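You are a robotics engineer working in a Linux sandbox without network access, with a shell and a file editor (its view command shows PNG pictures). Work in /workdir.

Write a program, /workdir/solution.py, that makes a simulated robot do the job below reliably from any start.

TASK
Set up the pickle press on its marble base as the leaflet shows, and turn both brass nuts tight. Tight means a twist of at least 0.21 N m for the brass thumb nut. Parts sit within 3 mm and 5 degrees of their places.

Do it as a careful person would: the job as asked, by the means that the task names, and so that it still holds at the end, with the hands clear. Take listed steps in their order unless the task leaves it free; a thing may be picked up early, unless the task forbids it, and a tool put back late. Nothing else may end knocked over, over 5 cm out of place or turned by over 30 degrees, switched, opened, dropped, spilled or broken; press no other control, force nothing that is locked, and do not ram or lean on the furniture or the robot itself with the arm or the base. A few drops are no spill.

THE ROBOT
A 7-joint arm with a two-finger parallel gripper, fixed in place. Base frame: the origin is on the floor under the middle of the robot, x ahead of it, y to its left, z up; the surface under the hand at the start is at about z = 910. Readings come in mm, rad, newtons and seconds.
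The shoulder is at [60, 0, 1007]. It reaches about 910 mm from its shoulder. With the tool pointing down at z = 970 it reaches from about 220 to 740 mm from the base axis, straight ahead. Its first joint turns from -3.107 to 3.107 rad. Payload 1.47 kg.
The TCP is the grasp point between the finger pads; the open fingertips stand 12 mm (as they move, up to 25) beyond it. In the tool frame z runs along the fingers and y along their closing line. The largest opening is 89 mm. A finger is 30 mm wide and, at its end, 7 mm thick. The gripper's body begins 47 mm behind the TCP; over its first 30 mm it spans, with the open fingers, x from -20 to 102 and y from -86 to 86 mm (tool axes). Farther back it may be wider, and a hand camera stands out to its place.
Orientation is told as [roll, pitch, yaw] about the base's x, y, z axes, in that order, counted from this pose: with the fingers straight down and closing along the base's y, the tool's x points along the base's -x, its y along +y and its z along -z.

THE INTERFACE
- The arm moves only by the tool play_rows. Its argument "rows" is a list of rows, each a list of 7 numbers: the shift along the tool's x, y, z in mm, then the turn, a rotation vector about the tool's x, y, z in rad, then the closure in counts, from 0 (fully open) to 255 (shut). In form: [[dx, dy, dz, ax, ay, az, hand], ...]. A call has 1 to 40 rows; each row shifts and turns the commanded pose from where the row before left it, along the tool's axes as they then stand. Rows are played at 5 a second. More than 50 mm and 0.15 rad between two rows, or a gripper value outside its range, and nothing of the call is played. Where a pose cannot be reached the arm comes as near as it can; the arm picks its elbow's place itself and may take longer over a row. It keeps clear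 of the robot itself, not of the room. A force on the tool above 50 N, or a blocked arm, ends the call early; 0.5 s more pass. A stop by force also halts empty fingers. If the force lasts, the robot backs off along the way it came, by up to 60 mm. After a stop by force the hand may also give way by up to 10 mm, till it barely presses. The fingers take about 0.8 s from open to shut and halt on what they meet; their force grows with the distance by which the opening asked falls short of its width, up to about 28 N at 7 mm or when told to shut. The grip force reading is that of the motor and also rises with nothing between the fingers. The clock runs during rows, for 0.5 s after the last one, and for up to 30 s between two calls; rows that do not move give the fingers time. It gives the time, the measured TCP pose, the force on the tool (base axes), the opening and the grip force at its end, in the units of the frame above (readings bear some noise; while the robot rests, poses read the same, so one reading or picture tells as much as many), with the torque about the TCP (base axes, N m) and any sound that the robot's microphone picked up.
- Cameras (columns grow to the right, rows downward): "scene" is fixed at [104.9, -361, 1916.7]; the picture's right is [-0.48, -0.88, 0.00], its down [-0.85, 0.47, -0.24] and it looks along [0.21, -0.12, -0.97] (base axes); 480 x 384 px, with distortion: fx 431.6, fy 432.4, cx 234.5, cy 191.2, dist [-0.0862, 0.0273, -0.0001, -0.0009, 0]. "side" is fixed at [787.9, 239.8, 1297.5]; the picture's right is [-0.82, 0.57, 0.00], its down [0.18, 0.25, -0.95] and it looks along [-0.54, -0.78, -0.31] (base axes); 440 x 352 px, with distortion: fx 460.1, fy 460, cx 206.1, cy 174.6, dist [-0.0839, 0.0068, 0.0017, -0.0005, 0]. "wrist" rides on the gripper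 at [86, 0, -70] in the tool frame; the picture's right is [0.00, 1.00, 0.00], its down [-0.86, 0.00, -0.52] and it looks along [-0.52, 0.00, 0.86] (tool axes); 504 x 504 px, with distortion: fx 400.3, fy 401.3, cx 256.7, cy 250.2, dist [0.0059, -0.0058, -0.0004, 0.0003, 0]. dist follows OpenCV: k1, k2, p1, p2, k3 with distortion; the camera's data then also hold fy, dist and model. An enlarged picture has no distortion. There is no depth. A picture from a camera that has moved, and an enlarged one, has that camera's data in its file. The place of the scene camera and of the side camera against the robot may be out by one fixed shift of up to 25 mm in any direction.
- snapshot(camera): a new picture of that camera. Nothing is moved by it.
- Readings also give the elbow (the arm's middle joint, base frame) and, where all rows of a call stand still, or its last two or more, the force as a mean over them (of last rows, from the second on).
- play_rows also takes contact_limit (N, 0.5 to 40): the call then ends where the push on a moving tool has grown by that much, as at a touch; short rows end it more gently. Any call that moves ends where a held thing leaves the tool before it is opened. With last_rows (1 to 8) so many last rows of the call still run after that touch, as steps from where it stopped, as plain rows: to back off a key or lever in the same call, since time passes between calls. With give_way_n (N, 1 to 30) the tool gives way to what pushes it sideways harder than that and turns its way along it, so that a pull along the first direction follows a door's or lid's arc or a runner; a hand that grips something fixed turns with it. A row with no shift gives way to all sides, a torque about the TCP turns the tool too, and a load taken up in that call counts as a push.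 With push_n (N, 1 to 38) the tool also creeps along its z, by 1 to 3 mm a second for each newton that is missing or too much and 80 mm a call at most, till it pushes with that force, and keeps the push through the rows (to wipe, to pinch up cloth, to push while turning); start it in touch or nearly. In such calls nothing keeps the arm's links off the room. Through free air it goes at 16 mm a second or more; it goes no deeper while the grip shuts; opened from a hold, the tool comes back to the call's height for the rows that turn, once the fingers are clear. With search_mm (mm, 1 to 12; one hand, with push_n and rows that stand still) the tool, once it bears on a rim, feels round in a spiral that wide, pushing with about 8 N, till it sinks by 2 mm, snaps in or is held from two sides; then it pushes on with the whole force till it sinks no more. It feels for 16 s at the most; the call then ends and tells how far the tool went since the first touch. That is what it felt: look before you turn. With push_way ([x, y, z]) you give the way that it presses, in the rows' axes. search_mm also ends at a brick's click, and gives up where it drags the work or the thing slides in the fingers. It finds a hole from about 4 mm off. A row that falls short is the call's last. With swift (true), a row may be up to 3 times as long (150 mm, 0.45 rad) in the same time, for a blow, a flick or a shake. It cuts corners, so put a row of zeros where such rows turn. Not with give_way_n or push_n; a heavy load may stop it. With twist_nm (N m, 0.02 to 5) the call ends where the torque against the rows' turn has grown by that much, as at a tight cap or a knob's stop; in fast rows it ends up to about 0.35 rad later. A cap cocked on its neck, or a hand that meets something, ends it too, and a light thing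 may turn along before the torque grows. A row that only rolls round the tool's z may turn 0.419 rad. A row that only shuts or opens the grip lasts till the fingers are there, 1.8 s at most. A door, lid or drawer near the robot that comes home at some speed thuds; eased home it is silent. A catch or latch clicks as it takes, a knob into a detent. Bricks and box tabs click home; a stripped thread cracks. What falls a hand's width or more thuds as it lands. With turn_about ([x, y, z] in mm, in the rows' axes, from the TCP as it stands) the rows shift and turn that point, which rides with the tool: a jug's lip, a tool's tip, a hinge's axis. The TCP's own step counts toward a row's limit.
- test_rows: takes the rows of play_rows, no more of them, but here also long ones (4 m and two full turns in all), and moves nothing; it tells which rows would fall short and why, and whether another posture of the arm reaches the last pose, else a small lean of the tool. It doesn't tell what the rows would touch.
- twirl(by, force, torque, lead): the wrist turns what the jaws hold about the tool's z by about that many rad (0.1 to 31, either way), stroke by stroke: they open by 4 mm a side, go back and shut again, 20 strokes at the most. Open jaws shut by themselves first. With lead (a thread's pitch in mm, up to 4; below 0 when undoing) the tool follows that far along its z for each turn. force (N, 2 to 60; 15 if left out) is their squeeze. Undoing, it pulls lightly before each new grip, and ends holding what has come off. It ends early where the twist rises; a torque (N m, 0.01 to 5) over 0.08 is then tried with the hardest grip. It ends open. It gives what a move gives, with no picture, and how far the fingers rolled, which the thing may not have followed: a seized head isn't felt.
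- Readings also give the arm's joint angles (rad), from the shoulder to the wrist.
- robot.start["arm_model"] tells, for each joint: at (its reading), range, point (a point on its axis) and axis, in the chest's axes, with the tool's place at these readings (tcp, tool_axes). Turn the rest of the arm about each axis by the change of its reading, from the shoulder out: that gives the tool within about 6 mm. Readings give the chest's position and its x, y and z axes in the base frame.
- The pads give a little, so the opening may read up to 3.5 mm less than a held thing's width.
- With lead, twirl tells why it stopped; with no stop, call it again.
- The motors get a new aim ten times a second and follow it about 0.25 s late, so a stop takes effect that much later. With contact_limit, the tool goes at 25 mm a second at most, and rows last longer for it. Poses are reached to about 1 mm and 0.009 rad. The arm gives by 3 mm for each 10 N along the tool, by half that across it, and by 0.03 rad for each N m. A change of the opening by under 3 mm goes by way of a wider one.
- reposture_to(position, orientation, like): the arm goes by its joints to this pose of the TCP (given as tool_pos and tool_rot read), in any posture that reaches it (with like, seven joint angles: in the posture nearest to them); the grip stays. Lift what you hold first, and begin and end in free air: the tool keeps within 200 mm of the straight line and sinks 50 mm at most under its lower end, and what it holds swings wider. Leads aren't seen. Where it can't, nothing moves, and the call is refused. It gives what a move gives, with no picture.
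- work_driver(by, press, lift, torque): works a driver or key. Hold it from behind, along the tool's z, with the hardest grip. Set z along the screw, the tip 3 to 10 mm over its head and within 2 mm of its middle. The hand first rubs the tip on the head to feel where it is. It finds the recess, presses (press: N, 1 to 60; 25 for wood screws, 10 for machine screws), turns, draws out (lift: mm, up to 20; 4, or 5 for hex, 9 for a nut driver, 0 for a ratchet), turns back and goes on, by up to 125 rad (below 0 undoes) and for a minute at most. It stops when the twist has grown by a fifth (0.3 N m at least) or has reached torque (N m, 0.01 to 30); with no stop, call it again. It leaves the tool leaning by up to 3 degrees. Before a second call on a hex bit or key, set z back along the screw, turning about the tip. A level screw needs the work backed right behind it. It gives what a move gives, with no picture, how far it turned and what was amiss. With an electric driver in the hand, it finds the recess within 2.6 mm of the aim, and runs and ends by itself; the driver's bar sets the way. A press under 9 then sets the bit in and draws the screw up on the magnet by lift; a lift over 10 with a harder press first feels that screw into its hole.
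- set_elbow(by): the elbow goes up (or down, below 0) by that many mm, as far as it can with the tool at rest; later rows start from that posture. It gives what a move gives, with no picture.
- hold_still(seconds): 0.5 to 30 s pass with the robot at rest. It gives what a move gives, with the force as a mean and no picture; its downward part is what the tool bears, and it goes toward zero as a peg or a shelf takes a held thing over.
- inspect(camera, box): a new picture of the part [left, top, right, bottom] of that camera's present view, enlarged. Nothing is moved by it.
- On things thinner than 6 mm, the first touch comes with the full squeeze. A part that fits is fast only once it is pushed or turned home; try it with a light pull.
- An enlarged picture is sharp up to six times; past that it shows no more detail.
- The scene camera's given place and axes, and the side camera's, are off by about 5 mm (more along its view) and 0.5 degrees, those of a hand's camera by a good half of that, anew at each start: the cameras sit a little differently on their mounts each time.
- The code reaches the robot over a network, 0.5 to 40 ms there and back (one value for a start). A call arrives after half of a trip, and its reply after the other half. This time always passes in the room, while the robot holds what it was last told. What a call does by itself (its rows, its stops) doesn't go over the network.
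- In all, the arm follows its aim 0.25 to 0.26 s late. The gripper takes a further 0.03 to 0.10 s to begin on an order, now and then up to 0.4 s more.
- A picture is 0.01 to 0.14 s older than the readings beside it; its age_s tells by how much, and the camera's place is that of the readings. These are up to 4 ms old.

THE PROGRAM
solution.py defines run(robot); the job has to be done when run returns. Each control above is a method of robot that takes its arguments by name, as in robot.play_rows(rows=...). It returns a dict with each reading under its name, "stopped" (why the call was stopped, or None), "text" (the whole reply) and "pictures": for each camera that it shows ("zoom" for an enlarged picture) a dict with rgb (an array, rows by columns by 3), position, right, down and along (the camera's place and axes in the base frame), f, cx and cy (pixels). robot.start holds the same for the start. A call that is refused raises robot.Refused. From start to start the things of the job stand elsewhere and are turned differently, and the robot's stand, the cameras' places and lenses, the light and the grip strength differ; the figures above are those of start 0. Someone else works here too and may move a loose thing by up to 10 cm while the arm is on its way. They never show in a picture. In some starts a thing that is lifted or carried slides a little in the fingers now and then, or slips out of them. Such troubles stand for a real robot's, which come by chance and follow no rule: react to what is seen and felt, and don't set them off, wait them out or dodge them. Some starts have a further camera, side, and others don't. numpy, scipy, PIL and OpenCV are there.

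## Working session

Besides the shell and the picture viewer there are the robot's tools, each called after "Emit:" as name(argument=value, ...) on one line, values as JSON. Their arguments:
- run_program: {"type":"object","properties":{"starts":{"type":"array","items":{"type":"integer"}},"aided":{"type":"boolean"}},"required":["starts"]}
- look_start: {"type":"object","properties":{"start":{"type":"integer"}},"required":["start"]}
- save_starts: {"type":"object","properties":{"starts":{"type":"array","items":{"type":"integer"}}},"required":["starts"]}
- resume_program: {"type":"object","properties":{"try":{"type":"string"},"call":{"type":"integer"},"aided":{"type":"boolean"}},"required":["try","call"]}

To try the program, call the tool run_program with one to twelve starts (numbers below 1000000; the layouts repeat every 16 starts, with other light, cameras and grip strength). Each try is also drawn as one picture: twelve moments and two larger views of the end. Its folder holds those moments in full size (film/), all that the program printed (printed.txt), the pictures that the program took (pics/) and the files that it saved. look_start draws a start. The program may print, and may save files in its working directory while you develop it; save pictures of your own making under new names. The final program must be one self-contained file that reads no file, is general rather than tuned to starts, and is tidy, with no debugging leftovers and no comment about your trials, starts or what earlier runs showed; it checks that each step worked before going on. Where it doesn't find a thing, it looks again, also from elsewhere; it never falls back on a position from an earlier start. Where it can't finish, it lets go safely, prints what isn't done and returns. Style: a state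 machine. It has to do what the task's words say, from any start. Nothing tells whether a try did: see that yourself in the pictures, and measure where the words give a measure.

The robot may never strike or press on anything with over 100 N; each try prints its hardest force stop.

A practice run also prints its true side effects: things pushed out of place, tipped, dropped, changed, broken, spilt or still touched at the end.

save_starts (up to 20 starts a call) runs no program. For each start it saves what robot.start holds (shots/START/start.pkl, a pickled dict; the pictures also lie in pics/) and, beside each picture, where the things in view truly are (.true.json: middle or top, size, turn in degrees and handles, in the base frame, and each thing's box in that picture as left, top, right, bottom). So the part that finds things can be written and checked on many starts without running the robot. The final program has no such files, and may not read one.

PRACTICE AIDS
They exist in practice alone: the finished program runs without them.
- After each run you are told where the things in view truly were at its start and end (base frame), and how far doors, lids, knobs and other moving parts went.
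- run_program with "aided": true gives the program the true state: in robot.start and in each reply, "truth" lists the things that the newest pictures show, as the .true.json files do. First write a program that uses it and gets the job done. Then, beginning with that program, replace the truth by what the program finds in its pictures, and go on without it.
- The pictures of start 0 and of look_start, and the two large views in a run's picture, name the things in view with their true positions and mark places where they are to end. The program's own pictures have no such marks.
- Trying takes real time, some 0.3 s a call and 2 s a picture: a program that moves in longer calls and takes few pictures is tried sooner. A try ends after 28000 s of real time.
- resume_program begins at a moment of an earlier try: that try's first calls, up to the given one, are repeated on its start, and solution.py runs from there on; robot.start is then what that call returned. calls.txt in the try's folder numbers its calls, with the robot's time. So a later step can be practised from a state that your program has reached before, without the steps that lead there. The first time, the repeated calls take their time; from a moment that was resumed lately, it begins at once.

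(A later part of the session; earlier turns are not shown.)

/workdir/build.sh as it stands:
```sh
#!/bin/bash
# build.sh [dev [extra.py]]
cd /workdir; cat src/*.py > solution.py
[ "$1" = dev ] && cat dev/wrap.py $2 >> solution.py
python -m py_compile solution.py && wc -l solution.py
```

```bash
cd /workdir && cut -c1-210 runs/036_start102/trace.txt | head -150
```

```text
  0   0.0 == approach thumb nut
  1 474.4     play_ 2  [496.6, 398.6, 1125.4] [  1  -1 158] F [0.06, 0.22, 0.33] T [0.0, 0.0, 0.0] w 44.5   
  2 477.6     play_ 13  [603.9, 150.5, 992.3] [  0   1 151] F [-0.1, -0.2, 0.1] T [-0.01, 0.0, -0.03] w 44.5   
  3 478.3     repos   [604.2, 149.7, 993.4] [  0   1 151] F [0.8, 0.7, 0.0] T [-0.02, -0.03, 0.01] w 44.5   
  4 478.3    follow e0.90 c0.24 thumb nut [605.7 149.3 930.3] yaw 0.6 tilt 0.4
  4 478.3 == take thumb nut
  5 479.8     play_ 2  [605.2, 149.3, 985.1] [  0   1 151] F [0.1, -0.1, 0.8] T [0.01, 0.02, 0.01] w 44.5   
  6 480.5     repos   [605.2, 149.1, 985.3] [  0   1 151] F [0.5, 0.2, -0.1] T [0.01, -0.03, 0.0] w 44.5   
  7 483.2     play_ 10 {'contact_limit': 3.0} [606.0, 150.0, 953.3] [  0   1 151] F [0.5, -0.1, 0.7] T [0.0, -0.01, 0.0] w 44.5  stopped in row 10: the force on the tool changed by as much as was ask 
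  8 484.4     play_ 2 {'contact_limit': 3.0} [605.5, 149.9, 953.2] [  0   1 151] F [-0.3, -0.2, 0.8] T [0.01, -0.06, -0.04] w 44.5  stopped in row 2: the force on the tool changed by as much as was aske 
  9 485.4     play_ 2 {'contact_limit': 3.0} [605.9, 150.4, 953.1] [  0   1 151] F [-0.1, -1.2, 0.8] T [0.05, 0.01, 0.03] w 44.5  stopped in row 2: the force on the tool changed by as much as was aske 
  9 485.4 !! TROUBLE the fingers met something on their way down
  9 485.4 == recover thumb nut
 10 486.4     play_ 2  [605.2, 149.0, 953.2] [  0   1 151] F [-0.14, 0.14, 0.31] T [0.01, -0.02, 0.01] w 44.5   
 11 488.5     play_ 8  [604.7, 148.8, 1013.3] [  0   1 151] F [-0.5, 0.3, 0.5] T [0.01, -0.01, -0.02] w 44.5   
 11 488.5 == approach thumb nut
 12 489.7     play_ 2  [604.7, 148.8, 1013.1] [  0   0 151] F [-0.03, 0.23, -0.01] T [0.0, 0.04, -0.02] w 44.5   
 13 491.9     play_ 8  [605.4, 149.3, 992.8] [  0   0 105] F [-0.3, -0.2, -0.4] T [-0.03, 0.01, 0.04] w 44.5   
 14 492.6     repos   [605.4, 149.4, 992.8] [  0   0 105] F [0.2, 0.4, 0.4] T [-0.02, -0.01, -0.01] w 44.5   
 15 492.6    follow e0.90 c0.42 thumb nut [605.5 149.  930.2] yaw 0.6 tilt 0.4
 15 492.6 == take thumb nut
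 16 494.1     play_ 2  [604.7, 149.1, 985.0] [  0   0 105] F [-0.2, 0.1, 0.3] T [0.02, 0.03, -0.01] w 44.5   
 17 494.8     repos   [604.8, 149.1, 985.0] [  0   0 105] F [0.5, 0.1, -1.2] T [0.02, 0.01, -0.05] w 44.5   
 18 497.5     play_ 10 {'contact_limit': 3.0} [605.5, 148.8, 953.7] [  0   0 105] F [0.3, -0.5, 0.5] T [0.03, -0.02, -0.01] w 44.1  stopped in row 10: the force on the tool changed by as much as was ask 
 19 498.6     play_ 2 {'contact_limit': 3.0} [606.0, 148.9, 953.7] [  0   0 105] F [-0.1, -0.9, 1.4] T [0.01, 0.03, 0.0] w 44.1  stopped in row 2: the force on the tool changed by as much as was aske 
 20 499.6     play_ 2 {'contact_limit': 3.0} [605.6, 148.7, 953.7] [  0   0 105] F [-0.6, 0.2, 1.4] T [0.04, 0.02, -0.01] w 44.1  stopped in row 2: the force on the tool changed by as much as was aske 
 20 499.6 !! TROUBLE the fingers met something on their way down
 20 499.6 == recover thumb nut
 21 500.6     play_ 2  [605.7, 148.8, 953.7] [  0   0 105] F [-0.47, -0.2, 0.97] T [0.01, 0.01, 0.03] w 44.1   
 22 502.7     play_ 8  [604.7, 149.5, 1013.2] [  0   0 105] F [0.5, -0.3, 0.4] T [0.02, 0.02, 0.0] w 44.3   
 22 502.7 == approach thumb nut
 23 503.9     play_ 2  [604.6, 149.6, 1013.1] [  0   0 105] F [0.05, 0.13, -0.05] T [0.02, 0.01, 0.01] w 44.3   
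 24 506.1     play_ 8  [605.3, 149.8, 992.5] [ 0  0 61] F [-0.6, 0.2, 0.1] T [0.02, 0.01, -0.01] w 44.3   
 25 506.8     repos   [605.5, 149.0, 993.5] [ 0  0 61] F [0.5, -0.8, -0.4] T [-0.01, 0.0, 0.0] w 44.3   
 26 506.8    follow e0.91 c0.63 thumb nut [605.6 149.6 930.2] yaw 0.6 tilt 0.4
 26 506.8 == take thumb nut
 27 508.3     play_ 2  [604.7, 150.0, 985.5] [ 0  0 61] F [1.2, -1.1, 0.3] T [-0.01, 0.03, 0.02] w 44.3   
 28 509.0     repos   [604.7, 149.9, 985.6] [ 0  0 61] F [-1.3, 0.6, -0.3] T [0.01, -0.02, 0.01] w 44.3   
 29 511.7     play_ 10 {'contact_limit': 3.0} [605.6, 150.0, 953.3] [-1  0 61] F [0.5, -0.1, 0.0] T [0.01, -0.01, -0.01] w 44.3  stopped in row 10: the force on the tool changed by as much as was ask 
 30 512.8     play_ 2 {'contact_limit': 3.0} [605.7, 150.3, 953.3] [-1  0 61] F [0.7, -0.6, 0.5] T [0.05, -0.02, 0.01] w 44.3  stopped in row 2: the force on the tool changed by as much as was aske 
 31 513.8     play_ 2 {'contact_limit': 3.0} [605.8, 150.4, 953.4] [ 0  0 61] F [-0.2, -0.5, 0.8] T [0.0, -0.02, 0.0] w 44.1  stopped in row 2: the force on the tool changed by as much as was aske 
 31 513.8 !! TROUBLE the fingers met something on their way down
 31 513.8 == recover thumb nut
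 32 514.8     play_ 2  [605.9, 150.3, 953.4] [ 0  0 61] F [-0.31, 0.31, 0.32] T [0.01, -0.01, 0.0] w 44.1   
 33 516.9     play_ 8  [604.8, 149.4, 1013.2] [ 0  0 61] F [0.4, -0.4, -0.4] T [0.01, -0.01, 0.01] w 44.1   
 33 516.9 == approach thumb nut
 34 518.1     play_ 2  [604.9, 149.2, 1013.0] [ 0  0 61] F [-0.04, -0.01, -0.18] T [0.0, 0.01, -0.01] w 44.1   
 35 522.7     play_ 20  [604.9, 148.9, 992.8] [   0    1 -164] F [0.2, 0.9, 0.1] T [0.01, 0.0, 0.01] w 44.1   
 36 523.4     repos   [604.7, 149.9, 993.9] [   0    1 -164] F [-0.7, -0.1, -0.7] T [-0.04, -0.02, 0.0] w 44.1   
 37 523.4    follow e0.93 c0.59 thumb nut [605.9 149.1 930.4] yaw 0.6 tilt 0.3
 37 523.4 == take thumb nut
 38 524.9     play_ 2  [605.3, 150.2, 985.7] [   0    1 -165] F [1.0, 0.7, 0.0] T [0.02, 0.0, 0.01] w 44.1   
 39 525.6     repos   [605.9, 149.1, 985.6] [   0    1 -165] F [-0.7, 0.1, 0.2] T [0.01, -0.02, 0.01] w 44.1   
 40 528.2     play_ 10 {'contact_limit': 3.0} [605.9, 149.4, 948.0] [   0    1 -165] F [1.2, -0.1, 0.3] T [0.0, -0.03, 0.0] w 44.1   
 41 528.2    follow e0.92 c0.51 thumb nut [606.1 149.3 930.3] yaw 0.6 tilt 0.3
 42 530.2     play_ 3  [605.8, 149.4, 948.3] [   0    1 -165] F [-0.06, 0.06, 0.0] T [0.06, -0.02, 0.01] w 29.3   
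 43 531.7     play_ 5  [605.5, 149.3, 960.7] [   0    1 -165] F [1.3, 1.0, -0.5] T [-0.03, -0.02, 0.03] w 29.3   
 43 531.7 == carry thumb nut
 44 534.2     play_ 9  [606.3, 148.8, 1105.1] [   0    0 -164] F [-0.3, -1.3, 0.0] T [0.0, -0.02, -0.01] w 29.3   
 45 537.2     play_ 12  [423.0, 286.8, 1105.1] [   0    0 -171] F [-0.5, 0.7, -0.3] T [-0.01, 0.0, -0.02] w 29.3   
 46 538.0     repos   [422.8, 288.2, 1105.7] [   0    0 -171] F [-0.1, 0.1, -0.8] T [0.0, 0.01, 0.02] w 29.3   
 46 538.0 == set_down thumb nut
 46 538.0 == measure_in_hand thumb nut
 47 538.0    follow e0.88 c0.67 thumb nut [ 422.9  288.  1087.9] yaw -6.0 tilt 0.3
 47 538.0   in hand [ 0.1  0.2 25.8] [ 0. -0. -1.]
 47 538.0 == check_press thumb nut
 48 538.0    refine e0.76 c0.70 marble base [473.2 357.1 984.8] yaw 53.6 tilt 0.0
 49 539.5     play_ 1 {'contact_limit': 3.0} [422.6, 288.1, 1105.5] [   0    0 -171] F [0.4, 0.7, -0.3] T [-0.01, 0.02, 0.04] w 29.3   
 50 541.0     play_ 5 {'contact_limit': 3.0} [422.7, 288.2, 1088.8] [   0    0 -171] F [0.9, 0.9, -0.2] T [0.01, 0.01, 0.0] w 29.3   
 51 541.8     repos   [422.7, 288.2, 1089.0] [   0    0 -171] F [0.2, 0.7, -0.4] T [0.02, 0.04, 0.02] w 29.3   
 52 542.9     play_ 2  [422.7, 288.2, 1089.1] [   0    0 -171] F [0.08, 0.3, -0.18] T [-0.02, -0.02, 0.0] w 37.4   
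 52 542.9 ~~ DROP
 52 542.9 !! TROUBLE it slipped out of the fingers
 52 542.9 == recover thumb nut
 53 545.0     hold_  {'seconds': 1.5} [422.7, 288.2, 1089.0] [   0    0 -171] F [-0.05, 0.07, -0.02] T [-0.02, 0.01, 0.01] w 37.4   
 54 546.1     play_ 2  [422.7, 288.2, 1089.0] [   0    0 -171] F [0.13, -0.29, 0.19] T [0.0, 0.0, -0.03] w 43.8   
 55 548.2     play_ 8  [422.1, 288.4, 1148.3] [   0    0 -171] F [-0.5, -0.2, -0.4] T [0.03, -0.01, -0.02] w 43.8   
 55 548.2 == locate thumb nut
 56 549.6     play_ 2  [422.6, 288.0, 1148.3] [   0    0 -171] F [0.07, -0.05, 0.05] T [0.0, 0.0, 0.0] w 88.4   
 57 551.2     play_ 5  [491.7, 299.1, 1116.0] [   0    0 -171] F [0.5, 0.3, 0.3] T [0.0, 0.01, 0.01] w 88.4   
 58 551.9     repos   [491.5, 299.1, 1116.4] [   0    0 -171] F [-0.5, -0.2, -0.5] T [0.01, -0.01, 0.0] w 88.4   
 60 554.6     play_ 10  [447.2, 353.2, 1116.8] [   0    0 -111] F [-0.4, 0.2, -0.6] T [-0.01, 0.03, 0.01] w 88.4   
 61 555.3     repos   [447.3, 353.0, 1116.9] [   0    0 -111] F [0.0, 0.1, -1.0] T [-0.03, 0.03, 0.0] w 88.4   
 62 555.3    find e0.42 c0.96 thumb nut [325.9  75.7 921.8] yaw -150.0 tilt 142.9
 62 555.3    find e0.92 c0.75 thumb nut [ 422.6  287.9 1067.2] yaw 0.4 tilt 0.3
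 62 555.3 == approach thumb nut
 63 586.1     play_ 2  [447.7, 352.4, 1116.7] [   0    0 -111] F [0.09, -0.05, 0.04] T [-0.02, -0.01, -0.02] w 43.6   
 64 587.7     play_ 5  [422.7, 288.3, 1130.2] [   0    0 -105] F [0.0, 1.0, 0.0] T [0.0, 0.0, -0.01] w 43.6   
 65 588.5     repos   [422.7, 288.6, 1130.0] [   0    0 -105] F [-0.4, -0.1, -0.9] T [-0.01, 0.04, -0.01] w 43.6   
 66 588.5    follow e0.92 c0.80 thumb nut [ 422.7  287.5 1067.4] yaw -0.0 tilt 0.3
 66 588.5    refine e0.92 c0.78 thumb nut [ 422.8  287.8 1068. ] yaw -0.1 tilt 0.2
 66 588.5    refine e0.56 c0.73 thumb nut [ 422.8  287.8 1073.9] yaw -0.1 tilt 179.6
 66 588.5 == take thumb nut
 67 590.0     play_ 2  [422.3, 287.1, 1123.0] [   0    0 -105] F [0.4, -0.4, -0.4] T [-0.01, 0.02, 0.01] w 43.6   
 68 590.7     repos   [422.3, 287.2, 1122.9] [   0    0 -105] F [0.3, -0.1, -0.2] T [-0.01, 0.02, 0.01] w 43.6   
 69 593.3     play_ 10 {'contact_limit': 3.0} [422.8, 287.8, 1086.1] [   0    0 -105] F [1.1, -0.9, 0.8] T [0.01, 0.02, 0.01] w 43.6   
 70 593.3    follow e0.91 c0.74 thumb nut [ 422.8  287.6 1067.6] yaw -0.0 tilt 0.3
 71 596.0     play_ 3  [422.7, 287.9, 1085.2] [   0    0 -105] F [-0.39, 0.22, -0.03] T [0.02, 0.03, 0.02] w 29.3   
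 71 596.0 == caught thumb nut
 72 597.2     play_ 4 {'contact_limit': 3.0} [422.9, 288.0, 1085.7] [   0    0 -105] F [-0.2, 0.2, 0.0] T [0.02, -0.02, 0.0] w 29.3  stopped in row 3: the force on the tool changed by as much as was aske 
 73 598.1     play_ 2  [422.8, 287.9, 1085.3] [   0    0 -105] F [0.1, 0.4, 0.3] T [0.02, 0.0, 0.01] w 29.3   
 73 598.1 == screw thumb nut
 74 600.0     play_ 2  [422.7, 287.9, 1084.0] [   0    0 -105] F [0.03, 0.19, 0.03] T [0.0, -0.03, 0.02] w 44.2   
 75 600.7     repos   [422.7, 287.8, 1085.4] [   0    0 -105] F [-0.6, -0.3, 0.8] T [-0.03, 0.01, 0.01] w 44.2   
 76 662.5     twirl  {'by': 31.0, 'force': 15, 'torque': 0.25, 'lead': 1.25} [422.5, 287.9, 1082.0] [ 0  0 65] F [-0.06, -0.22, -0.21] T [0.01, -0.04, -0.01] w 44.2 19.024  
 77 728.5     twirl  {'by': 17.648563597333847, 'force': 15, 'torque': 0.25, 'lead': 1.25} [422.7, 287.8, 1079.4] [   0    1 -149] F [-0.14, -0.07, 0.05] T [-0.03, 0.0, 0.02] w 44.2 13.945 the twist at the wris
 78 743.3     twirl  {'by': 1, 'force': 60, 'torque': 0.4} [422.5, 287.7, 1079.1] [   0    1 -153] F [-0.1, -0.02, 0.11] T [0.01, 0.0, 0.02] w 44.2 0.681 the twist at the wrist rose to the torque asked for 
 79 745.4     play_ 8  [421.3, 287.2, 1139.6] [   0    1 -153] F [0.0, -0.4, 0.1] T [-0.03, 0.0, 0.0] w 44.2   
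 79 745.4 == check_placed thumb nut
 80 745.4    follow e0.92 c0.81 thumb nut [ 422.4  287.4 1060.9] yaw 53.6 tilt 0.0
 80 745.4 == check_press thumb nut
 81 745.4    refine e0.78 c0.77 marble base [473.7 357.2 984.8] yaw 53.6 tilt 0.0
 81 745.4 == finish marble base
 82 748.2     play_ 7  [420.9, 287.4, 1179.7] [   0    0 -153] F [-0.8, -0.1, 0.3] T [0.03, 0.01, 0.01] w 44.2   
 83 748.9     repos   [422.2, 287.7, 1179.7] [   0    0 -153] F [-0.5, -0.5, 1.0] T [0.01, 0.0, -0.01] w 44.2   
```

```bash
cd /workdir && ./build.sh && python3 -c "import ast;ast.parse(open('solution.py').read())" && grep -c "_Rec" solution.py; md5sum solution.py
```

```text
1743 solution.py
0
15ba1b5d506472b59bb88277586b18f8  solution.py
```

Emit:
run_program(starts=[108,109,110,111,112,113,114,115,118,121])

```text
start 108: the program ran to its end; ended at 680 s after 250 calls; force stops 0; side effects: none; picture: runs/037_start108/film.png
truly, at the start (base frame, mm): press base middle [530.0, -30.0, 985.0], turned -90.0 degrees; drip dish middle [582.0, 208.0, 934.0], turned -90.0 degrees; cucumber basket middle [467.0, 150.0, 955.0], turned -90.0 degrees; wooden pressing plate middle [596.0, -205.0, 940.0], turned -90.0 degrees; green pressing block middle [511.0, -210.0, 942.0], turned -90.0 degrees; cross bar middle [530.0, -303.0, 939.0], turned 0.0 degrees; brass thumb nut middle [448.0, -178.0, 930.0], turned -90.0 degrees; brass thumb nut middle [437.0, -256.0, 930.0], turned -17.0 degrees; blender plug middle [260.0, -385.0, 1060.0], turned 180.0 degrees; bar board middle [530.0, -240.0, 920.0], turned -90.0 degrees; blender cord middle [549.0, -383.0, 925.0]; pickle press leaflet middle [720.0, 0.0, 1055.0], turned -90.0 degrees
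truly, at the end (base frame, mm): press base middle [530.0, -30.0, 985.0], turned -90.0 degrees; drip dish middle [530.0, -29.0, 946.0], turned -89.0 degrees; cucumber basket middle [532.0, -30.0, 972.0], turned -91.0 degrees; wooden pressing plate middle [530.0, -31.0, 1001.0], turned -90.0 degrees; green pressing block middle [531.0, -31.0, 1014.0], turned -108.0 degrees; cross bar middle [531.0, -29.0, 1044.0], turned -90.0 degrees; brass thumb nut middle [530.0, -116.0, 1061.0], turned 176.0 degrees; brass thumb nut middle [531.0, 56.0, 1061.0], turned -111.0 degrees; pickle press leaflet middle [720.0, 0.0, 1055.0], turned -90.0 degrees; dish board middle [530.0, 180.0, 916.0], turned -90.0 degrees; cancel button middle [807.0, 184.0, 987.0], slid to -0.0 (shut 0.0, open 2.0); browning dial middle [803.0, 184.0, 948.0], turned to 0.0 degrees (shut 0.0, open 250.0); bar board middle [530.0, -240.0, 920.0], turned -90.0 degrees; toaster lever middle [876.0, 189.0, 1020.0], slid to -0.0 (shut 0.0, open 48.0); nearly spent towel roll middle [839.0, -22.0, 932.0], turned -82.0 degrees; wine glass middle [798.0, -268.0, 1032.0], turned -90.0 degrees
truly, parts that move: cancel button slides from 0 (shut) to 2 (open) mm: -0 at the start, -0 to -0 on the way, -0 at the end; browning dial turns from 0 (shut) to 250 (open) degrees: 0 at the start, 0 to 0 on the way, 0 at the end; toaster lever slides from 0 (shut) to 48 (open) mm: -0 at the start, -0 to -0 on the way, -0 at the end; blender speed dial turns from 0 (shut) to 120 (open) degrees: 0 at the start, 0 to 0 on the way, 0 at the end
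drip dish: it slipped out of the fingers
The press is set up and both nuts are tight.

start 109: the program ran to its end; ended at 714 s after 263 calls; force stops 0; side effects: none; picture: runs/037_start109/film.png
truly, at the start (base frame, mm): press base middle [232.0, -494.0, 985.0], turned 116.0 degrees; drip dish middle [488.0, -406.0, 934.0], turned -135.0 degrees; cucumber basket middle [338.0, -344.0, 955.0], turned 34.0 degrees; wooden pressing plate middle [206.0, -708.0, 940.0], turned -135.0 degrees; green pressing block middle [111.0, -655.0, 942.0], turned -134.0 degrees; cross bar middle [90.0, -730.0, 939.0], turned -45.0 degrees; brass thumb nut middle [120.0, -584.0, 930.0], turned -135.0 degrees; brass thumb nut middle [60.0, -627.0, 930.0], turned -37.0 degrees; dish board middle [431.0, -389.0, 916.0], turned -135.0 degrees; pickling cucumber middle [689.0, -104.0, 934.0], turned -177.0 degrees; cutting board middle [721.0, -196.0, 915.0], turned -134.0 degrees; pickling cucumber middle [743.0, -192.0, 935.0], turned 141.0 degrees; pickling cucumber middle [766.0, -257.0, 935.0], turned -157.0 degrees; pickling cucumber middle [765.0, -297.0, 934.0], turned -165.0 degrees; pickling cucumber middle [776.0, -157.0, 936.0], turned 128.0 degrees
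truly, at the end (base frame, mm): press base middle [232.0, -493.0, 985.0], turned 115.0 degrees; drip dish middle [232.0, -494.0, 946.0], turned -139.0 degrees; cucumber basket middle [232.0, -493.0, 972.0], turned 28.0 degrees; wooden pressing plate middle [232.0, -492.0, 1001.0], turned -140.0 degrees; green pressing block middle [232.0, -492.0, 1014.0], turned -109.0 degrees; cross bar middle [231.0, -493.0, 1044.0], turned 115.0 degrees; brass thumb nut middle [268.0, -571.0, 1061.0], turned 129.0 degrees; brass thumb nut middle [195.0, -415.0, 1061.0], turned -137.0 degrees; dish board middle [431.0, -389.0, 916.0], turned -135.0 degrees; pickle press leaflet middle [438.0, -650.0, 1055.0], turned -135.0 degrees; bar board middle [134.0, -686.0, 920.0], turned -135.0 degrees; bowl cupboard drawer middle [131.0, -519.0, 786.0], slid to 0.0 (shut 0.0, open 475.0); blender plug middle [-159.0, -597.0, 1060.0], turned 135.0 degrees
truly, parts that move: bowl cupboard drawer slides from 0 (shut) to 475 (open) mm: 0 at the start, 0 to 0 on the way, 0 at the end; browning dial turns from 0 (shut) to 250 (open) degrees: 0 at the start, 0 to 0 on the way, 0 at the end; toaster lever slides from 0 (shut) to 48 (open) mm: -0 at the start, -0 to -0 on the way, -0 at the end; blender speed dial turns from 0 (shut) to 120 (open) degrees: 0 at the start, 0 to 0 on the way, 0 at the end
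thumb nut: it does not get tight
The press is set up and both nuts are tight.

start 110: the program ran to its end; ended at 754 s after 278 calls; force stops 0; side effects: none; picture: runs/037_start110/film.png
truly, at the start (base frame, mm): press base middle [340.0, -449.0, 985.0], turned -43.0 degrees; drip dish middle [611.0, -352.0, 934.0], turned -135.0 degrees; cucumber basket middle [467.0, -284.0, 955.0], turned -129.0 degrees; wooden pressing plate middle [304.0, -661.0, 940.0], turned -138.0 degrees; green pressing block middle [243.0, -601.0, 942.0], turned -138.0 degrees; cross bar middle [186.0, -677.0, 939.0], turned -48.0 degrees; brass thumb nut middle [225.0, -532.0, 930.0], turned -138.0 degrees; brass thumb nut middle [179.0, -574.0, 930.0], turned -138.0 degrees; blender plug middle [-53.0, -562.0, 1060.0], turned 135.0 degrees; bar board middle [233.0, -635.0, 920.0], turned -138.0 degrees
truly, at the end (base frame, mm): press base middle [340.0, -449.0, 985.0], turned -43.0 degrees; drip dish middle [340.0, -448.0, 946.0], turned -133.0 degrees; cucumber basket middle [340.0, -449.0, 972.0], turned -120.0 degrees; wooden pressing plate middle [340.0, -448.0, 1001.0], turned -133.0 degrees; green pressing block middle [340.0, -448.0, 1014.0], turned -136.0 degrees; cross bar middle [341.0, -449.0, 1044.0], turned -43.0 degrees; brass thumb nut middle [403.0, -507.0, 1061.0], turned 127.0 degrees; brass thumb nut middle [277.0, -390.0, 1061.0], turned 122.0 degrees; bar board middle [233.0, -635.0, 920.0], turned -138.0 degrees; pickle press leaflet middle [544.0, -615.0, 1055.0], turned -135.0 degrees; dish board middle [554.0, -335.0, 916.0], turned -135.0 degrees; blender plug middle [-53.0, -562.0, 1060.0], turned 135.0 degrees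; bowl cupboard drawer middle [237.0, -484.0, 786.0], slid to 0.0 (shut 0.0, open 475.0)
truly, parts that move: bowl cupboard drawer slides from 0 (shut) to 475 (open) mm: 0 at the start, 0 to 0 on the way, 0 at the end; cancel button slides from 0 (shut) to 2 (open) mm: -0 at the start, -0 to -0 on the way, -0 at the end; browning dial turns from 0 (shut) to 250 (open) degrees: 0 at the start, 0 to 0 on the way, 0 at the end
cucumber basket: it slipped out of the fingers
cross bar: it slipped out of the fingers
thumb nut: it slipped out of the fingers
The press is set up and both nuts are tight.

start 111: the program ran to its end; ended at 582 s after 212 calls; force stops 0; side effects: none; picture: runs/037_start111/film.png
truly, at the start (base frame, mm): press base middle [530.0, -30.0, 985.0], turned -90.0 degrees; drip dish middle [572.0, 231.0, 934.0], turned -84.0 degrees; cucumber basket middle [443.0, 185.0, 955.0], turned 85.0 degrees; wooden pressing plate middle [596.0, -205.0, 940.0], turned -90.0 degrees; green pressing block middle [511.0, -210.0, 942.0], turned -90.0 degrees; cross bar middle [530.0, -303.0, 939.0], turned 0.0 degrees; brass thumb nut middle [448.0, -178.0, 930.0], turned -90.0 degrees; brass thumb nut middle [435.0, -236.0, 930.0], turned 86.0 degrees; blender plug middle [260.0, -385.0, 1060.0], turned 180.0 degrees; bar board middle [530.0, -240.0, 920.0], turned -90.0 degrees; pickle press leaflet middle [719.0, 0.0, 1055.0], turned -90.0 degrees
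truly, at the end (base frame, mm): press base middle [530.0, -30.0, 985.0], turned -90.0 degrees; drip dish middle [531.0, -30.0, 946.0], turned -100.0 degrees; cucumber basket middle [532.0, -29.0, 972.0], turned 86.0 degrees; wooden pressing plate middle [531.0, -30.0, 1001.0], turned -90.0 degrees; green pressing block middle [532.0, -30.0, 1014.0], turned -105.0 degrees; cross bar middle [530.0, -30.0, 1044.0], turned 90.0 degrees; brass thumb nut middle [530.0, 56.0, 1061.0], turned 177.0 degrees; brass thumb nut middle [530.0, -116.0, 1061.0], turned -7.0 degrees; pickle press leaflet middle [719.0, 0.0, 1055.0], turned -90.0 degrees; bar board middle [530.0, -240.0, 920.0], turned -90.0 degrees; wine glass middle [798.0, -268.0, 1032.0], turned -90.0 degrees; blender cord middle [548.0, -383.0, 925.0]; blender plug middle [260.0, -385.0, 1060.0], turned 180.0 degrees; nearly spent towel roll middle [838.0, -22.0, 932.0], turned -82.0 degrees; dish board middle [523.0, 198.0, 916.0], turned -84.0 degrees; bowl cupboard drawer middle [409.0, -125.0, 786.0], slid to 0.0 (shut 0.0, open 475.0)
truly, parts that move: cancel button slides from 0 (shut) to 2 (open) mm: -0 at the start, -0 to -0 on the way, -0 at the end; bowl cupboard drawer slides from 0 (shut) to 475 (open) mm: 0 at the start, 0 to 0 on the way, 0 at the end; browning dial turns from 0 (shut) to 250 (open) degrees: 0 at the start, 0 to 0 on the way, 0 at the end; toaster lever slides from 0 (shut) to 48 (open) mm: -0 at the start, -0 to -0 on the way, -0 at the end
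The press is set up and both nuts are tight.

start 112: the program ran to its end; ended at 643 s after 236 calls; force stops 0; side effects: none; picture: runs/037_start112/film.png
truly, at the start (base frame, mm): press base middle [389.0, -502.0, 985.0], turned -135.0 degrees; drip dish middle [584.0, -340.0, 934.0], turned -143.0 degrees; cucumber basket middle [469.0, -283.0, 955.0], turned -143.0 degrees; wooden pressing plate middle [278.0, -688.0, 940.0], turned -138.0 degrees; green pressing block middle [217.0, -628.0, 942.0], turned -138.0 degrees; cross bar middle [161.0, -704.0, 939.0], turned -48.0 degrees; brass thumb nut middle [199.0, -560.0, 930.0], turned -138.0 degrees; brass thumb nut middle [153.0, -601.0, 930.0], turned -138.0 degrees; dish board middle [531.0, -316.0, 916.0], turned -143.0 degrees
truly, at the end (base frame, mm): press base middle [388.0, -502.0, 985.0], turned -135.0 degrees; drip dish middle [388.0, -503.0, 946.0], turned -159.0 degrees; cucumber basket middle [388.0, -503.0, 972.0], turned -143.0 degrees; wooden pressing plate middle [389.0, -502.0, 1001.0], turned -139.0 degrees; green pressing block middle [388.0, -502.0, 1014.0], turned -139.0 degrees; cross bar middle [389.0, -502.0, 1044.0], turned 45.0 degrees; brass thumb nut middle [450.0, -441.0, 1061.0], turned 128.0 degrees; brass thumb nut middle [327.0, -562.0, 1061.0], turned 114.0 degrees; pickle press leaflet middle [553.0, -597.0, 1055.0], turned -135.0 degrees; bar board middle [208.0, -663.0, 920.0], turned -138.0 degrees; blender plug middle [-53.0, -562.0, 1060.0], turned 135.0 degrees; blender cord middle [153.0, -765.0, 925.0]; dish board middle [531.0, -316.0, 916.0], turned -143.0 degrees; bowl cupboard drawer middle [237.0, -484.0, 786.0],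 slid to 0.0 (shut 0.0, open 475.0); wine glass middle [410.0, -860.0, 1032.0], turned -135.0 degrees
truly, parts that move: cancel button slides from 0 (shut) to 2 (open) mm: -0 at the start, -0 to -0 on the way, -0 at the end; browning dial turns from 0 (shut) to 250 (open) degrees: 0 at the start, 0 to 0 on the way, 0 at the end; bowl cupboard drawer slides from 0 (shut) to 475 (open) mm: 0 at the start, 0 to 0 on the way, 0 at the end; toaster lever slides from 0 (shut) to 48 (open) mm: -0 at the start, -0 to -0 on the way, -0 at the end; blender drive turns from 0 (shut) to 180 (open) degrees: -0 at the start, -0 to -0 on the way, -0 at the end
The press is set up and both nuts are tight.

start 113: the program ran to its end; ended at 649 s after 238 calls; force stops 0; side effects: none; picture: runs/037_start113/film.png
truly, at the start (base frame, mm): press base middle [389.0, -502.0, 985.0], turned -135.0 degrees; drip dish middle [594.0, -370.0, 934.0], turned -135.0 degrees; cucumber basket middle [469.0, -289.0, 955.0], turned -162.0 degrees; wooden pressing plate middle [287.0, -677.0, 940.0], turned -134.0 degrees; green pressing block middle [190.0, -645.0, 942.0], turned -142.0 degrees; cross bar middle [172.0, -702.0, 939.0], turned -44.0 degrees; brass thumb nut middle [209.0, -584.0, 930.0], turned -62.0 degrees; brass thumb nut middle [156.0, -600.0, 930.0], turned -134.0 degrees; dish board middle [537.0, -353.0, 916.0], turned -135.0 degrees; pickle press leaflet middle [544.0, -615.0, 1055.0], turned -135.0 degrees; bowl cupboard drawer middle [237.0, -484.0, 786.0], slid to 0.0 (shut 0.0, open 475.0)
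truly, at the end (base frame, mm): press base middle [389.0, -502.0, 985.0], turned -135.0 degrees; drip dish middle [388.0, -503.0, 946.0], turned -135.0 degrees; cucumber basket middle [389.0, -503.0, 972.0], turned -163.0 degrees; wooden pressing plate middle [389.0, -504.0, 1001.0], turned -134.0 degrees; green pressing block middle [389.0, -504.0, 1014.0], turned -127.0 degrees; cross bar middle [389.0, -502.0, 1044.0], turned 45.0 degrees; brass thumb nut middle [450.0, -441.0, 1061.0], turned -154.0 degrees; brass thumb nut middle [328.0, -563.0, 1061.0], turned 132.0 degrees; pickle press leaflet middle [544.0, -615.0, 1055.0], turned -135.0 degrees; bar board middle [215.0, -657.0, 920.0], turned -134.0 degrees; blender plug middle [-53.0, -562.0, 1060.0], turned 135.0 degrees; dish board middle [537.0, -353.0, 916.0], turned -135.0 degrees; blender cord middle [153.0, -765.0, 925.0]; bowl cupboard drawer middle [237.0, -484.0, 786.0], slid to 0.0 (shut 0.0, open 475.0); wine glass middle [410.0, -860.0, 1032.0], turned -135.0 degrees
truly, parts that move: bowl cupboard drawer slides from 0 (shut) to 475 (open) mm: 0 at the start, 0 to 0 on the way, 0 at the end; cancel button slides from 0 (shut) to 2 (open) mm: -0 at the start, -0 to -0 on the way, -0 at the end; browning dial turns from 0 (shut) to 250 (open) degrees: 0 at the start, 0 to 0 on the way, 0 at the end; toaster lever slides from 0 (shut) to 48 (open) mm: -0 at the start, -0 to -0 on the way, -0 at the end
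The press is set up and both nuts are tight.

start 114: the program ran to its end; ended at 609 s after 214 calls; force stops 0; side effects: none; picture: runs/037_start114/film.png
truly, at the start (base frame, mm): press base middle [354.0, -423.0, 985.0], turned 139.0 degrees; drip dish middle [594.0, -370.0, 934.0], turned -135.0 degrees; cucumber basket middle [454.0, -300.0, 955.0], turned 105.0 degrees; wooden pressing plate middle [298.0, -673.0, 940.0], turned -134.0 degrees; green pressing block middle [233.0, -618.0, 942.0], turned -134.0 degrees; cross bar middle [183.0, -699.0, 939.0], turned -44.0 degrees; brass thumb nut middle [287.0, -518.0, 918.0], turned -57.0 degrees; brass thumb nut middle [164.0, -615.0, 930.0], turned -128.0 degrees; dish board middle [537.0, -353.0, 916.0], turned -135.0 degrees
truly, at the end (base frame, mm): press base middle [354.0, -424.0, 985.0], turned 139.0 degrees; drip dish middle [355.0, -423.0, 946.0], turned -132.0 degrees; cucumber basket middle [355.0, -424.0, 972.0], turned 107.0 degrees; wooden pressing plate middle [355.0, -424.0, 1001.0], turned -130.0 degrees; green pressing block middle [355.0, -424.0, 1014.0], turned 178.0 degrees; cross bar middle [354.0, -424.0, 1044.0], turned -42.0 degrees; brass thumb nut middle [419.0, -480.0, 1061.0], turned -146.0 degrees; brass thumb nut middle [290.0, -367.0, 1061.0], turned 143.0 degrees; dish board middle [537.0, -353.0, 916.0], turned -135.0 degrees; pickle press leaflet middle [544.0, -615.0, 1055.0], turned -135.0 degrees; bar board middle [226.0, -653.0, 920.0], turned -134.0 degrees; blender plug middle [-53.0, -562.0, 1060.0], turned 135.0 degrees; bowl cupboard drawer middle [237.0, -484.0, 786.0], slid to 0.0 (shut 0.0, open 475.0)
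truly, parts that move: bowl cupboard drawer slides from 0 (shut) to 475 (open) mm: 0 at the start, 0 to 0 on the way, 0 at the end; cancel button slides from 0 (shut) to 2 (open) mm: -0 at the start, -0 to -0 on the way, -0 at the end; browning dial turns from 0 (shut) to 250 (open) degrees: 0 at the start, 0 to 0 on the way, 0 at the end; toaster lever slides from 0 (shut) to 48 (open) mm: -0 at the start, -0 to -0 on the way, -0 at the end; blender speed dial turns from 0 (shut) to 120 (open) degrees: 0 at the start, 0 to 0 on the way, 0 at the end
The press is set up and both nuts are tight.

start 115: the program ran to its end; ended at 611 s after 221 calls; force stops 0; side effects: none; picture: runs/037_start115/film.png
truly, at the start (base frame, mm): press base middle [389.0, -502.0, 985.0], turned -135.0 degrees; drip dish middle [594.0, -370.0, 934.0], turned -135.0 degrees; cucumber basket middle [472.0, -330.0, 955.0], turned -135.0 degrees; wooden pressing plate middle [312.0, -672.0, 940.0], turned -135.0 degrees; green pressing block middle [248.0, -616.0, 942.0], turned -135.0 degrees; cross bar middle [196.0, -695.0, 939.0], turned -45.0 degrees; brass thumb nut middle [226.0, -549.0, 930.0], turned -135.0 degrees; brass thumb nut middle [175.0, -584.0, 930.0], turned -1.0 degrees; blender plug middle [-53.0, -562.0, 1060.0], turned 135.0 degrees; bar board middle [241.0, -650.0, 920.0], turned -135.0 degrees; dish board middle [537.0, -353.0, 916.0], turned -135.0 degrees
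truly, at the end (base frame, mm): press base middle [389.0, -502.0, 985.0], turned -135.0 degrees; drip dish middle [390.0, -503.0, 946.0], turned -134.0 degrees; cucumber basket middle [390.0, -503.0, 972.0], turned -135.0 degrees; wooden pressing plate middle [389.0, -503.0, 1001.0], turned -135.0 degrees; green pressing block middle [390.0, -503.0, 1014.0], turned -135.0 degrees; cross bar middle [390.0, -503.0, 1044.0], turned 45.0 degrees; brass thumb nut middle [450.0, -441.0, 1061.0], turned 118.0 degrees; brass thumb nut middle [329.0, -563.0, 1061.0], turned -94.0 degrees; bar board middle [241.0, -650.0, 920.0], turned -135.0 degrees; pickle press leaflet middle [544.0, -615.0, 1055.0], turned -135.0 degrees; blender plug middle [-53.0, -562.0, 1060.0], turned 135.0 degrees; dish board middle [537.0, -353.0, 916.0], turned -135.0 degrees; blender cord middle [153.0, -765.0, 925.0]; bowl cupboard drawer middle [237.0, -484.0, 786.0], slid to 0.0 (shut 0.0, open 475.0); wine glass middle [410.0, -860.0, 1032.0], turned -135.0 degrees
truly, parts that move: cancel button slides from 0 (shut) to 2 (open) mm: -0 at the start, -0 to -0 on the way, -0 at the end; browning dial turns from 0 (shut) to 250 (open) degrees: 0 at the start, 0 to 0 on the way, 0 at the end; bowl cupboard drawer slides from 0 (shut) to 475 (open) mm: 0 at the start, 0 to 0 on the way, 0 at the end; blender speed dial turns from 0 (shut) to 120 (open) degrees: 0 at the start, 0 to 0 on the way, 0 at the end; toaster lever slides from 0 (shut) to 48 (open) mm: -0 at the start, -0 to -0 on the way, -0 at the end
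The press is set up and both nuts are tight.

start 118: the program ran to its end; ended at 659 s after 236 calls; force stops 0; side effects: none; picture: runs/037_start118/film.png
truly, at the start (base frame, mm): press base middle [474.0, 357.0, 985.0], turned 54.0 degrees; drip dish middle [348.0, 605.0, 934.0], turned -40.0 degrees; cucumber basket middle [248.0, 509.0, 955.0], turned -39.0 degrees; wooden pressing plate middle [651.0, 296.0, 940.0], turned -43.0 degrees; green pressing block middle [597.0, 230.0, 942.0], turned -43.0 degrees; cross bar middle [698.0, 141.0, 919.0], turned 46.0 degrees; brass thumb nut middle [641.0, 196.0, 930.0], turned -46.0 degrees; brass thumb nut middle [606.0, 149.0, 930.0], turned 130.0 degrees; dish board middle [336.0, 547.0, 916.0], turned -40.0 degrees; pickle press leaflet middle [615.0, 544.0, 1055.0], turned -45.0 degrees
truly, at the end (base frame, mm): press base middle [473.0, 357.0, 985.0], turned 54.0 degrees; drip dish middle [473.0, 357.0, 946.0], turned -60.0 degrees; cucumber basket middle [473.0, 358.0, 972.0], turned -47.0 degrees; wooden pressing plate middle [473.0, 357.0, 1001.0], turned -49.0 degrees; green pressing block middle [473.0, 357.0, 1014.0], turned -51.0 degrees; cross bar middle [473.0, 357.0, 1044.0], turned 54.0 degrees; brass thumb nut middle [422.0, 288.0, 1061.0], turned -144.0 degrees; brass thumb nut middle [524.0, 426.0, 1061.0], turned 26.0 degrees; bar board middle [632.0, 224.0, 920.0], turned -43.0 degrees; pickle press leaflet middle [615.0, 544.0, 1055.0], turned -45.0 degrees; dish board middle [336.0, 547.0, 916.0], turned -40.0 degrees; blender plug middle [562.0, -53.0, 1060.0], turned -135.0 degrees; bowl cupboard drawer middle [484.0, 237.0, 786.0], slid to 0.0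 (shut 0.0, open 475.0); blender cord middle [765.0, 153.0, 925.0]
truly, parts that move: bowl cupboard drawer slides from 0 (shut) to 475 (open) mm: 0 at the start, 0 to 0 on the way, 0 at the end; cancel button slides from 0 (shut) to 2 (open) mm: -0 at the start, -0 to -0 on the way, -0 at the end; browning dial turns from 0 (shut) to 250 (open) degrees: 0 at the start, 0 to 0 on the way, 0 at the end; toaster lever slides from 0 (shut) to 48 (open) mm: -0 at the start, -0 to -0 on the way, -0 at the end
thumb nut: the fingers met something on their way down
The press is set up and both nuts are tight.

start 121: the program ran to its end; ended at 637 s after 228 calls; force stops 0; side effects: none; picture: runs/037_start121/film.png
truly, at the start (base frame, mm): press base middle [328.0, -390.0, 985.0], turned -39.0 degrees; drip dish middle [583.0, -307.0, 934.0], turned -136.0 degrees; cucumber basket middle [418.0, -254.0, 955.0], turned -160.0 degrees; wooden pressing plate middle [297.0, -606.0, 940.0], turned -133.0 degrees; green pressing block middle [255.0, -524.0, 942.0], turned -47.0 degrees; cross bar middle [182.0, -632.0, 939.0], turned -43.0 degrees; brass thumb nut middle [208.0, -485.0, 930.0], turned -133.0 degrees; brass thumb nut middle [165.0, -530.0, 930.0], turned -133.0 degrees; dish board middle [527.0, -289.0, 916.0], turned -136.0 degrees
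truly, at the end (base frame, mm): press base middle [328.0, -390.0, 985.0], turned -39.0 degrees; drip dish middle [328.0, -390.0, 946.0], turned -130.0 degrees; cucumber basket middle [328.0, -390.0, 972.0], turned -154.0 degrees; wooden pressing plate middle [328.0, -390.0, 1001.0], turned -128.0 degrees; green pressing block middle [327.0, -390.0, 1014.0], turned -40.0 degrees; cross bar middle [328.0, -391.0, 1044.0], turned -39.0 degrees; brass thumb nut middle [394.0, -445.0, 1061.0], turned 82.0 degrees; brass thumb nut middle [261.0, -336.0, 1061.0], turned 141.0 degrees; bar board middle [225.0, -586.0, 920.0], turned -133.0 degrees; blender plug middle [-53.0, -491.0, 1060.0], turned 135.0 degrees; dish board middle [527.0, -289.0, 916.0], turned -136.0 degrees; pickle press leaflet middle [544.0, -544.0, 1055.0], turned -135.0 degrees; bowl cupboard drawer middle [237.0, -413.0, 786.0], slid to 0.0 (shut 0.0, open 475.0)
truly, parts that move: bowl cupboard drawer slides from 0 (shut) to 475 (open) mm: 0 at the start, 0 to 0 on the way, 0 at the end; cancel button slides from 0 (shut) to 2 (open) mm: -0 at the start, -0 to -0 on the way, -0 at the end; browning dial turns from 0 (shut) to 250 (open) degrees: 0 at the start, 0 to 0 on the way, 0 at the end; toaster lever slides from 0 (shut) to 48 (open) mm: -0 at the start, -0 to -0 on the way, -0 at the end; blender speed dial turns from 0 (shut) to 120 (open) degrees: 0 at the start, 0 to 0 on the way, 0 at the end
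pressing block: it is no longer where it was
The press is set up and both nuts are tight.
```

```bash
cd /workdir; sed -n '178,263p' runs/037_start109/calls.txt | tr '\n' ';'; echo; for s in 108 109 110 111 112 113 114 115 118 121; do echo -n "$s: "; awk '{if($4=="twirl")printf "%.0f ",$2-p; else if(q=="twirl") printf "| "; p=$2;q=$4}' runs/037_start$s/calls.txt; echo; done; ls runs/037_start109/pics | grep png | tail -22 | tr '\n' ' '
```

```text
178 291.7 s snapshot;179 293.8 s play_rows;180 296.4 s play_rows;181 297.2 s reposture_to;182 297.2 s inspect;183 299.5 s play_rows;184 300.3 s reposture_to;185 302.8 s play_rows;186 302.8 s inspect;187 304.8 s play_rows;188 306.4 s play_rows;189 308.8 s play_rows;190 311.2 s play_rows;191 311.9 s reposture_to;192 312.0 s inspect;193 313.6 s snapshot;194 315.2 s play_rows;195 316.0 s play_rows;196 316.7 s reposture_to;197 317.8 s play_rows;198 318.7 s play_rows;199 318.7 s inspect;200 321.8 s play_rows;201 323.1 s play_rows;202 323.9 s play_rows;203 324.6 s play_rows;204 325.4 s reposture_to;205 326.6 s play_rows;206 326.6 s inspect;207 329.5 s play_rows;208 330.6 s play_rows;209 331.4 s reposture_to;210 395.3 s twirl;211 464.0 s twirl;212 480.6 s twirl;213 482.7 s play_rows;214 482.7 s inspect;215 483.3 s snapshot;216 484.8 s play_rows;217 487.6 s play_rows;218 488.3 s reposture_to;219 488.4 s inspect;220 489.8 s play_rows;221 490.5 s reposture_to;222 493.1 s play_rows;223 493.1 s inspect;224 495.5 s play_rows;225 497.0 s play_rows;226 499.3 s play_rows;227 502.3 s play_rows;228 503.1 s reposture_to;229 503.1 s inspect;230 505.1 s snapshot;231 506.0 s play_rows;232 507.6 s play_rows;233 508.4 s reposture_to;234 509.6 s play_rows;235 509.6 s inspect;236 512.5 s play_rows;237 513.6 s play_rows;238 514.4 s reposture_to;239 574.5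 s twirl;240 635.1 s twirl;241 662.3 s twirl;242 663.3 s play_rows;243 665.4 s play_rows;244 666.5 s play_rows;245 668.4 s play_rows;246 669.1 s reposture_to;247 669.1 s inspect;248 670.5 s play_rows;249 671.3 s reposture_to;250 673.8 s play_rows;251 673.9 s inspect;252 675.8 s play_rows;253 677.1 s play_rows;254 678.0 s play_rows;255 679.2 s play_rows;256 679.9 s reposture_to;257 700.5 s twirl;258 708.1 s twirl;259 710.2 s play_rows;260 710.3 s inspect;261 710.8 s snapshot;262 713.0 s play_rows;263 713.7 s reposture_to;
108: 60 59 24 16 | 59 60 23 13 | 
109: 64 69 17 | 60 61 27 | 21 8 | 
110: 59 60 22 13 | 62 67 13 | 
111: 63 65 17 | 62 66 13 | 
112: 61 60 22 8 | 62 66 16 | 
113: 61 59 20 8 | 62 67 17 | 
114: 60 60 22 16 | 61 68 13 | 
115: 60 60 21 8 | 62 67 16 | 
118: 62 66 8 | 61 61 23 7 | 
121: 62 67 16 | 60 59 21 13 | 
196_wrist.png 197_wrist.png 202_wrist.png 205_wrist.png 206_wrist.png 211_zoom.png 215_zoom.png 221_zoom.png 222_wrist.png 229_zoom.png 236_zoom.png 247_zoom.png 248_wrist.png 252_zoom.png 257_zoom.png 263_zoom.png 264_wrist.png 269_zoom.png 284_zoom.png 288_zoom.png 298_zoom.png 299_wrist.png 
```

View /workdir/runs/037_start109/film.png

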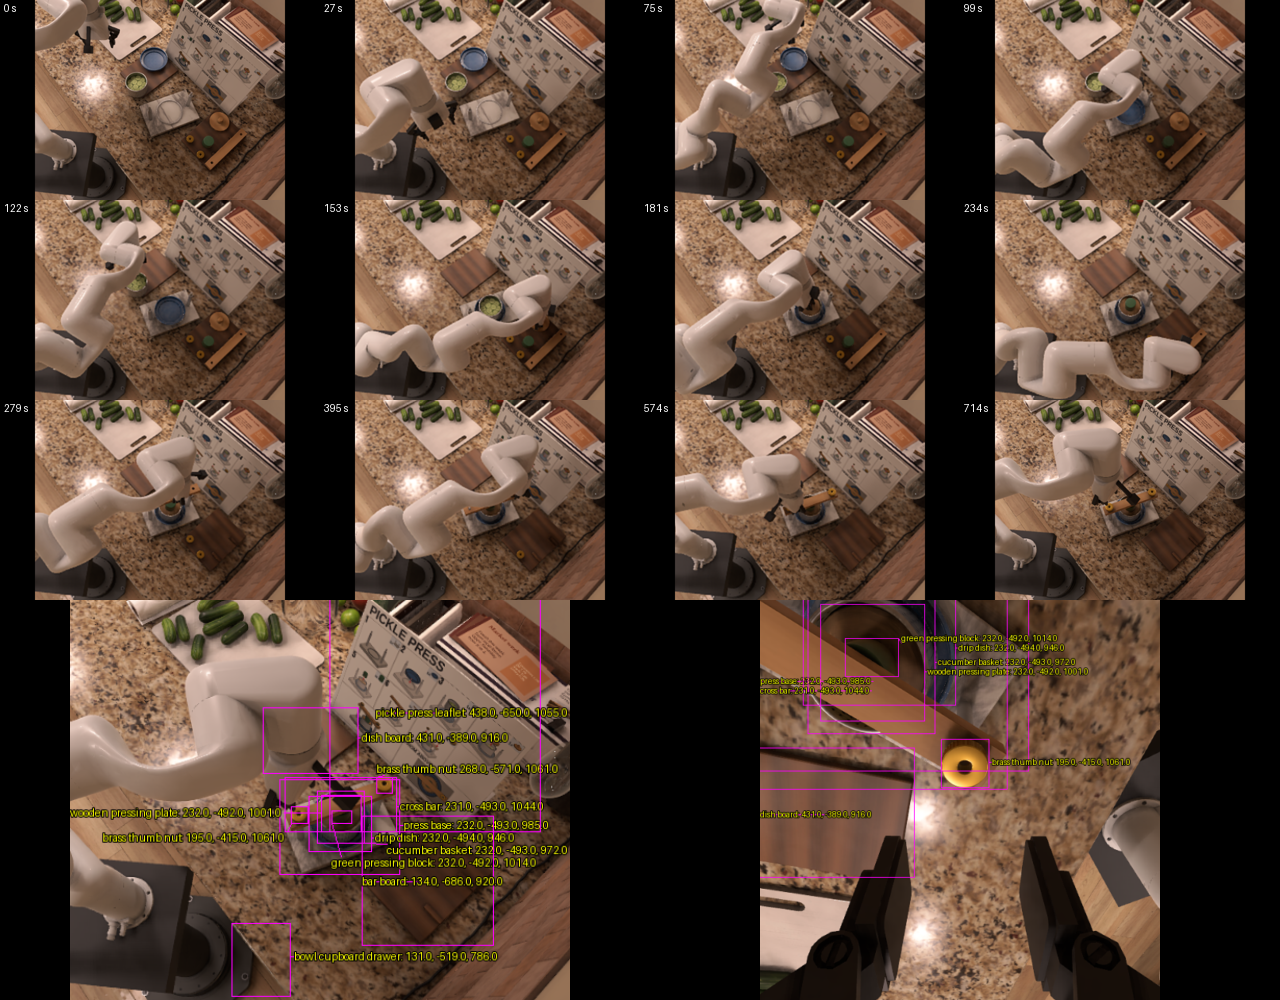

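```bash
cd /workdir && cp solution.py release_037.py && ./build.sh dev
```

```text
1803 solution.py
```

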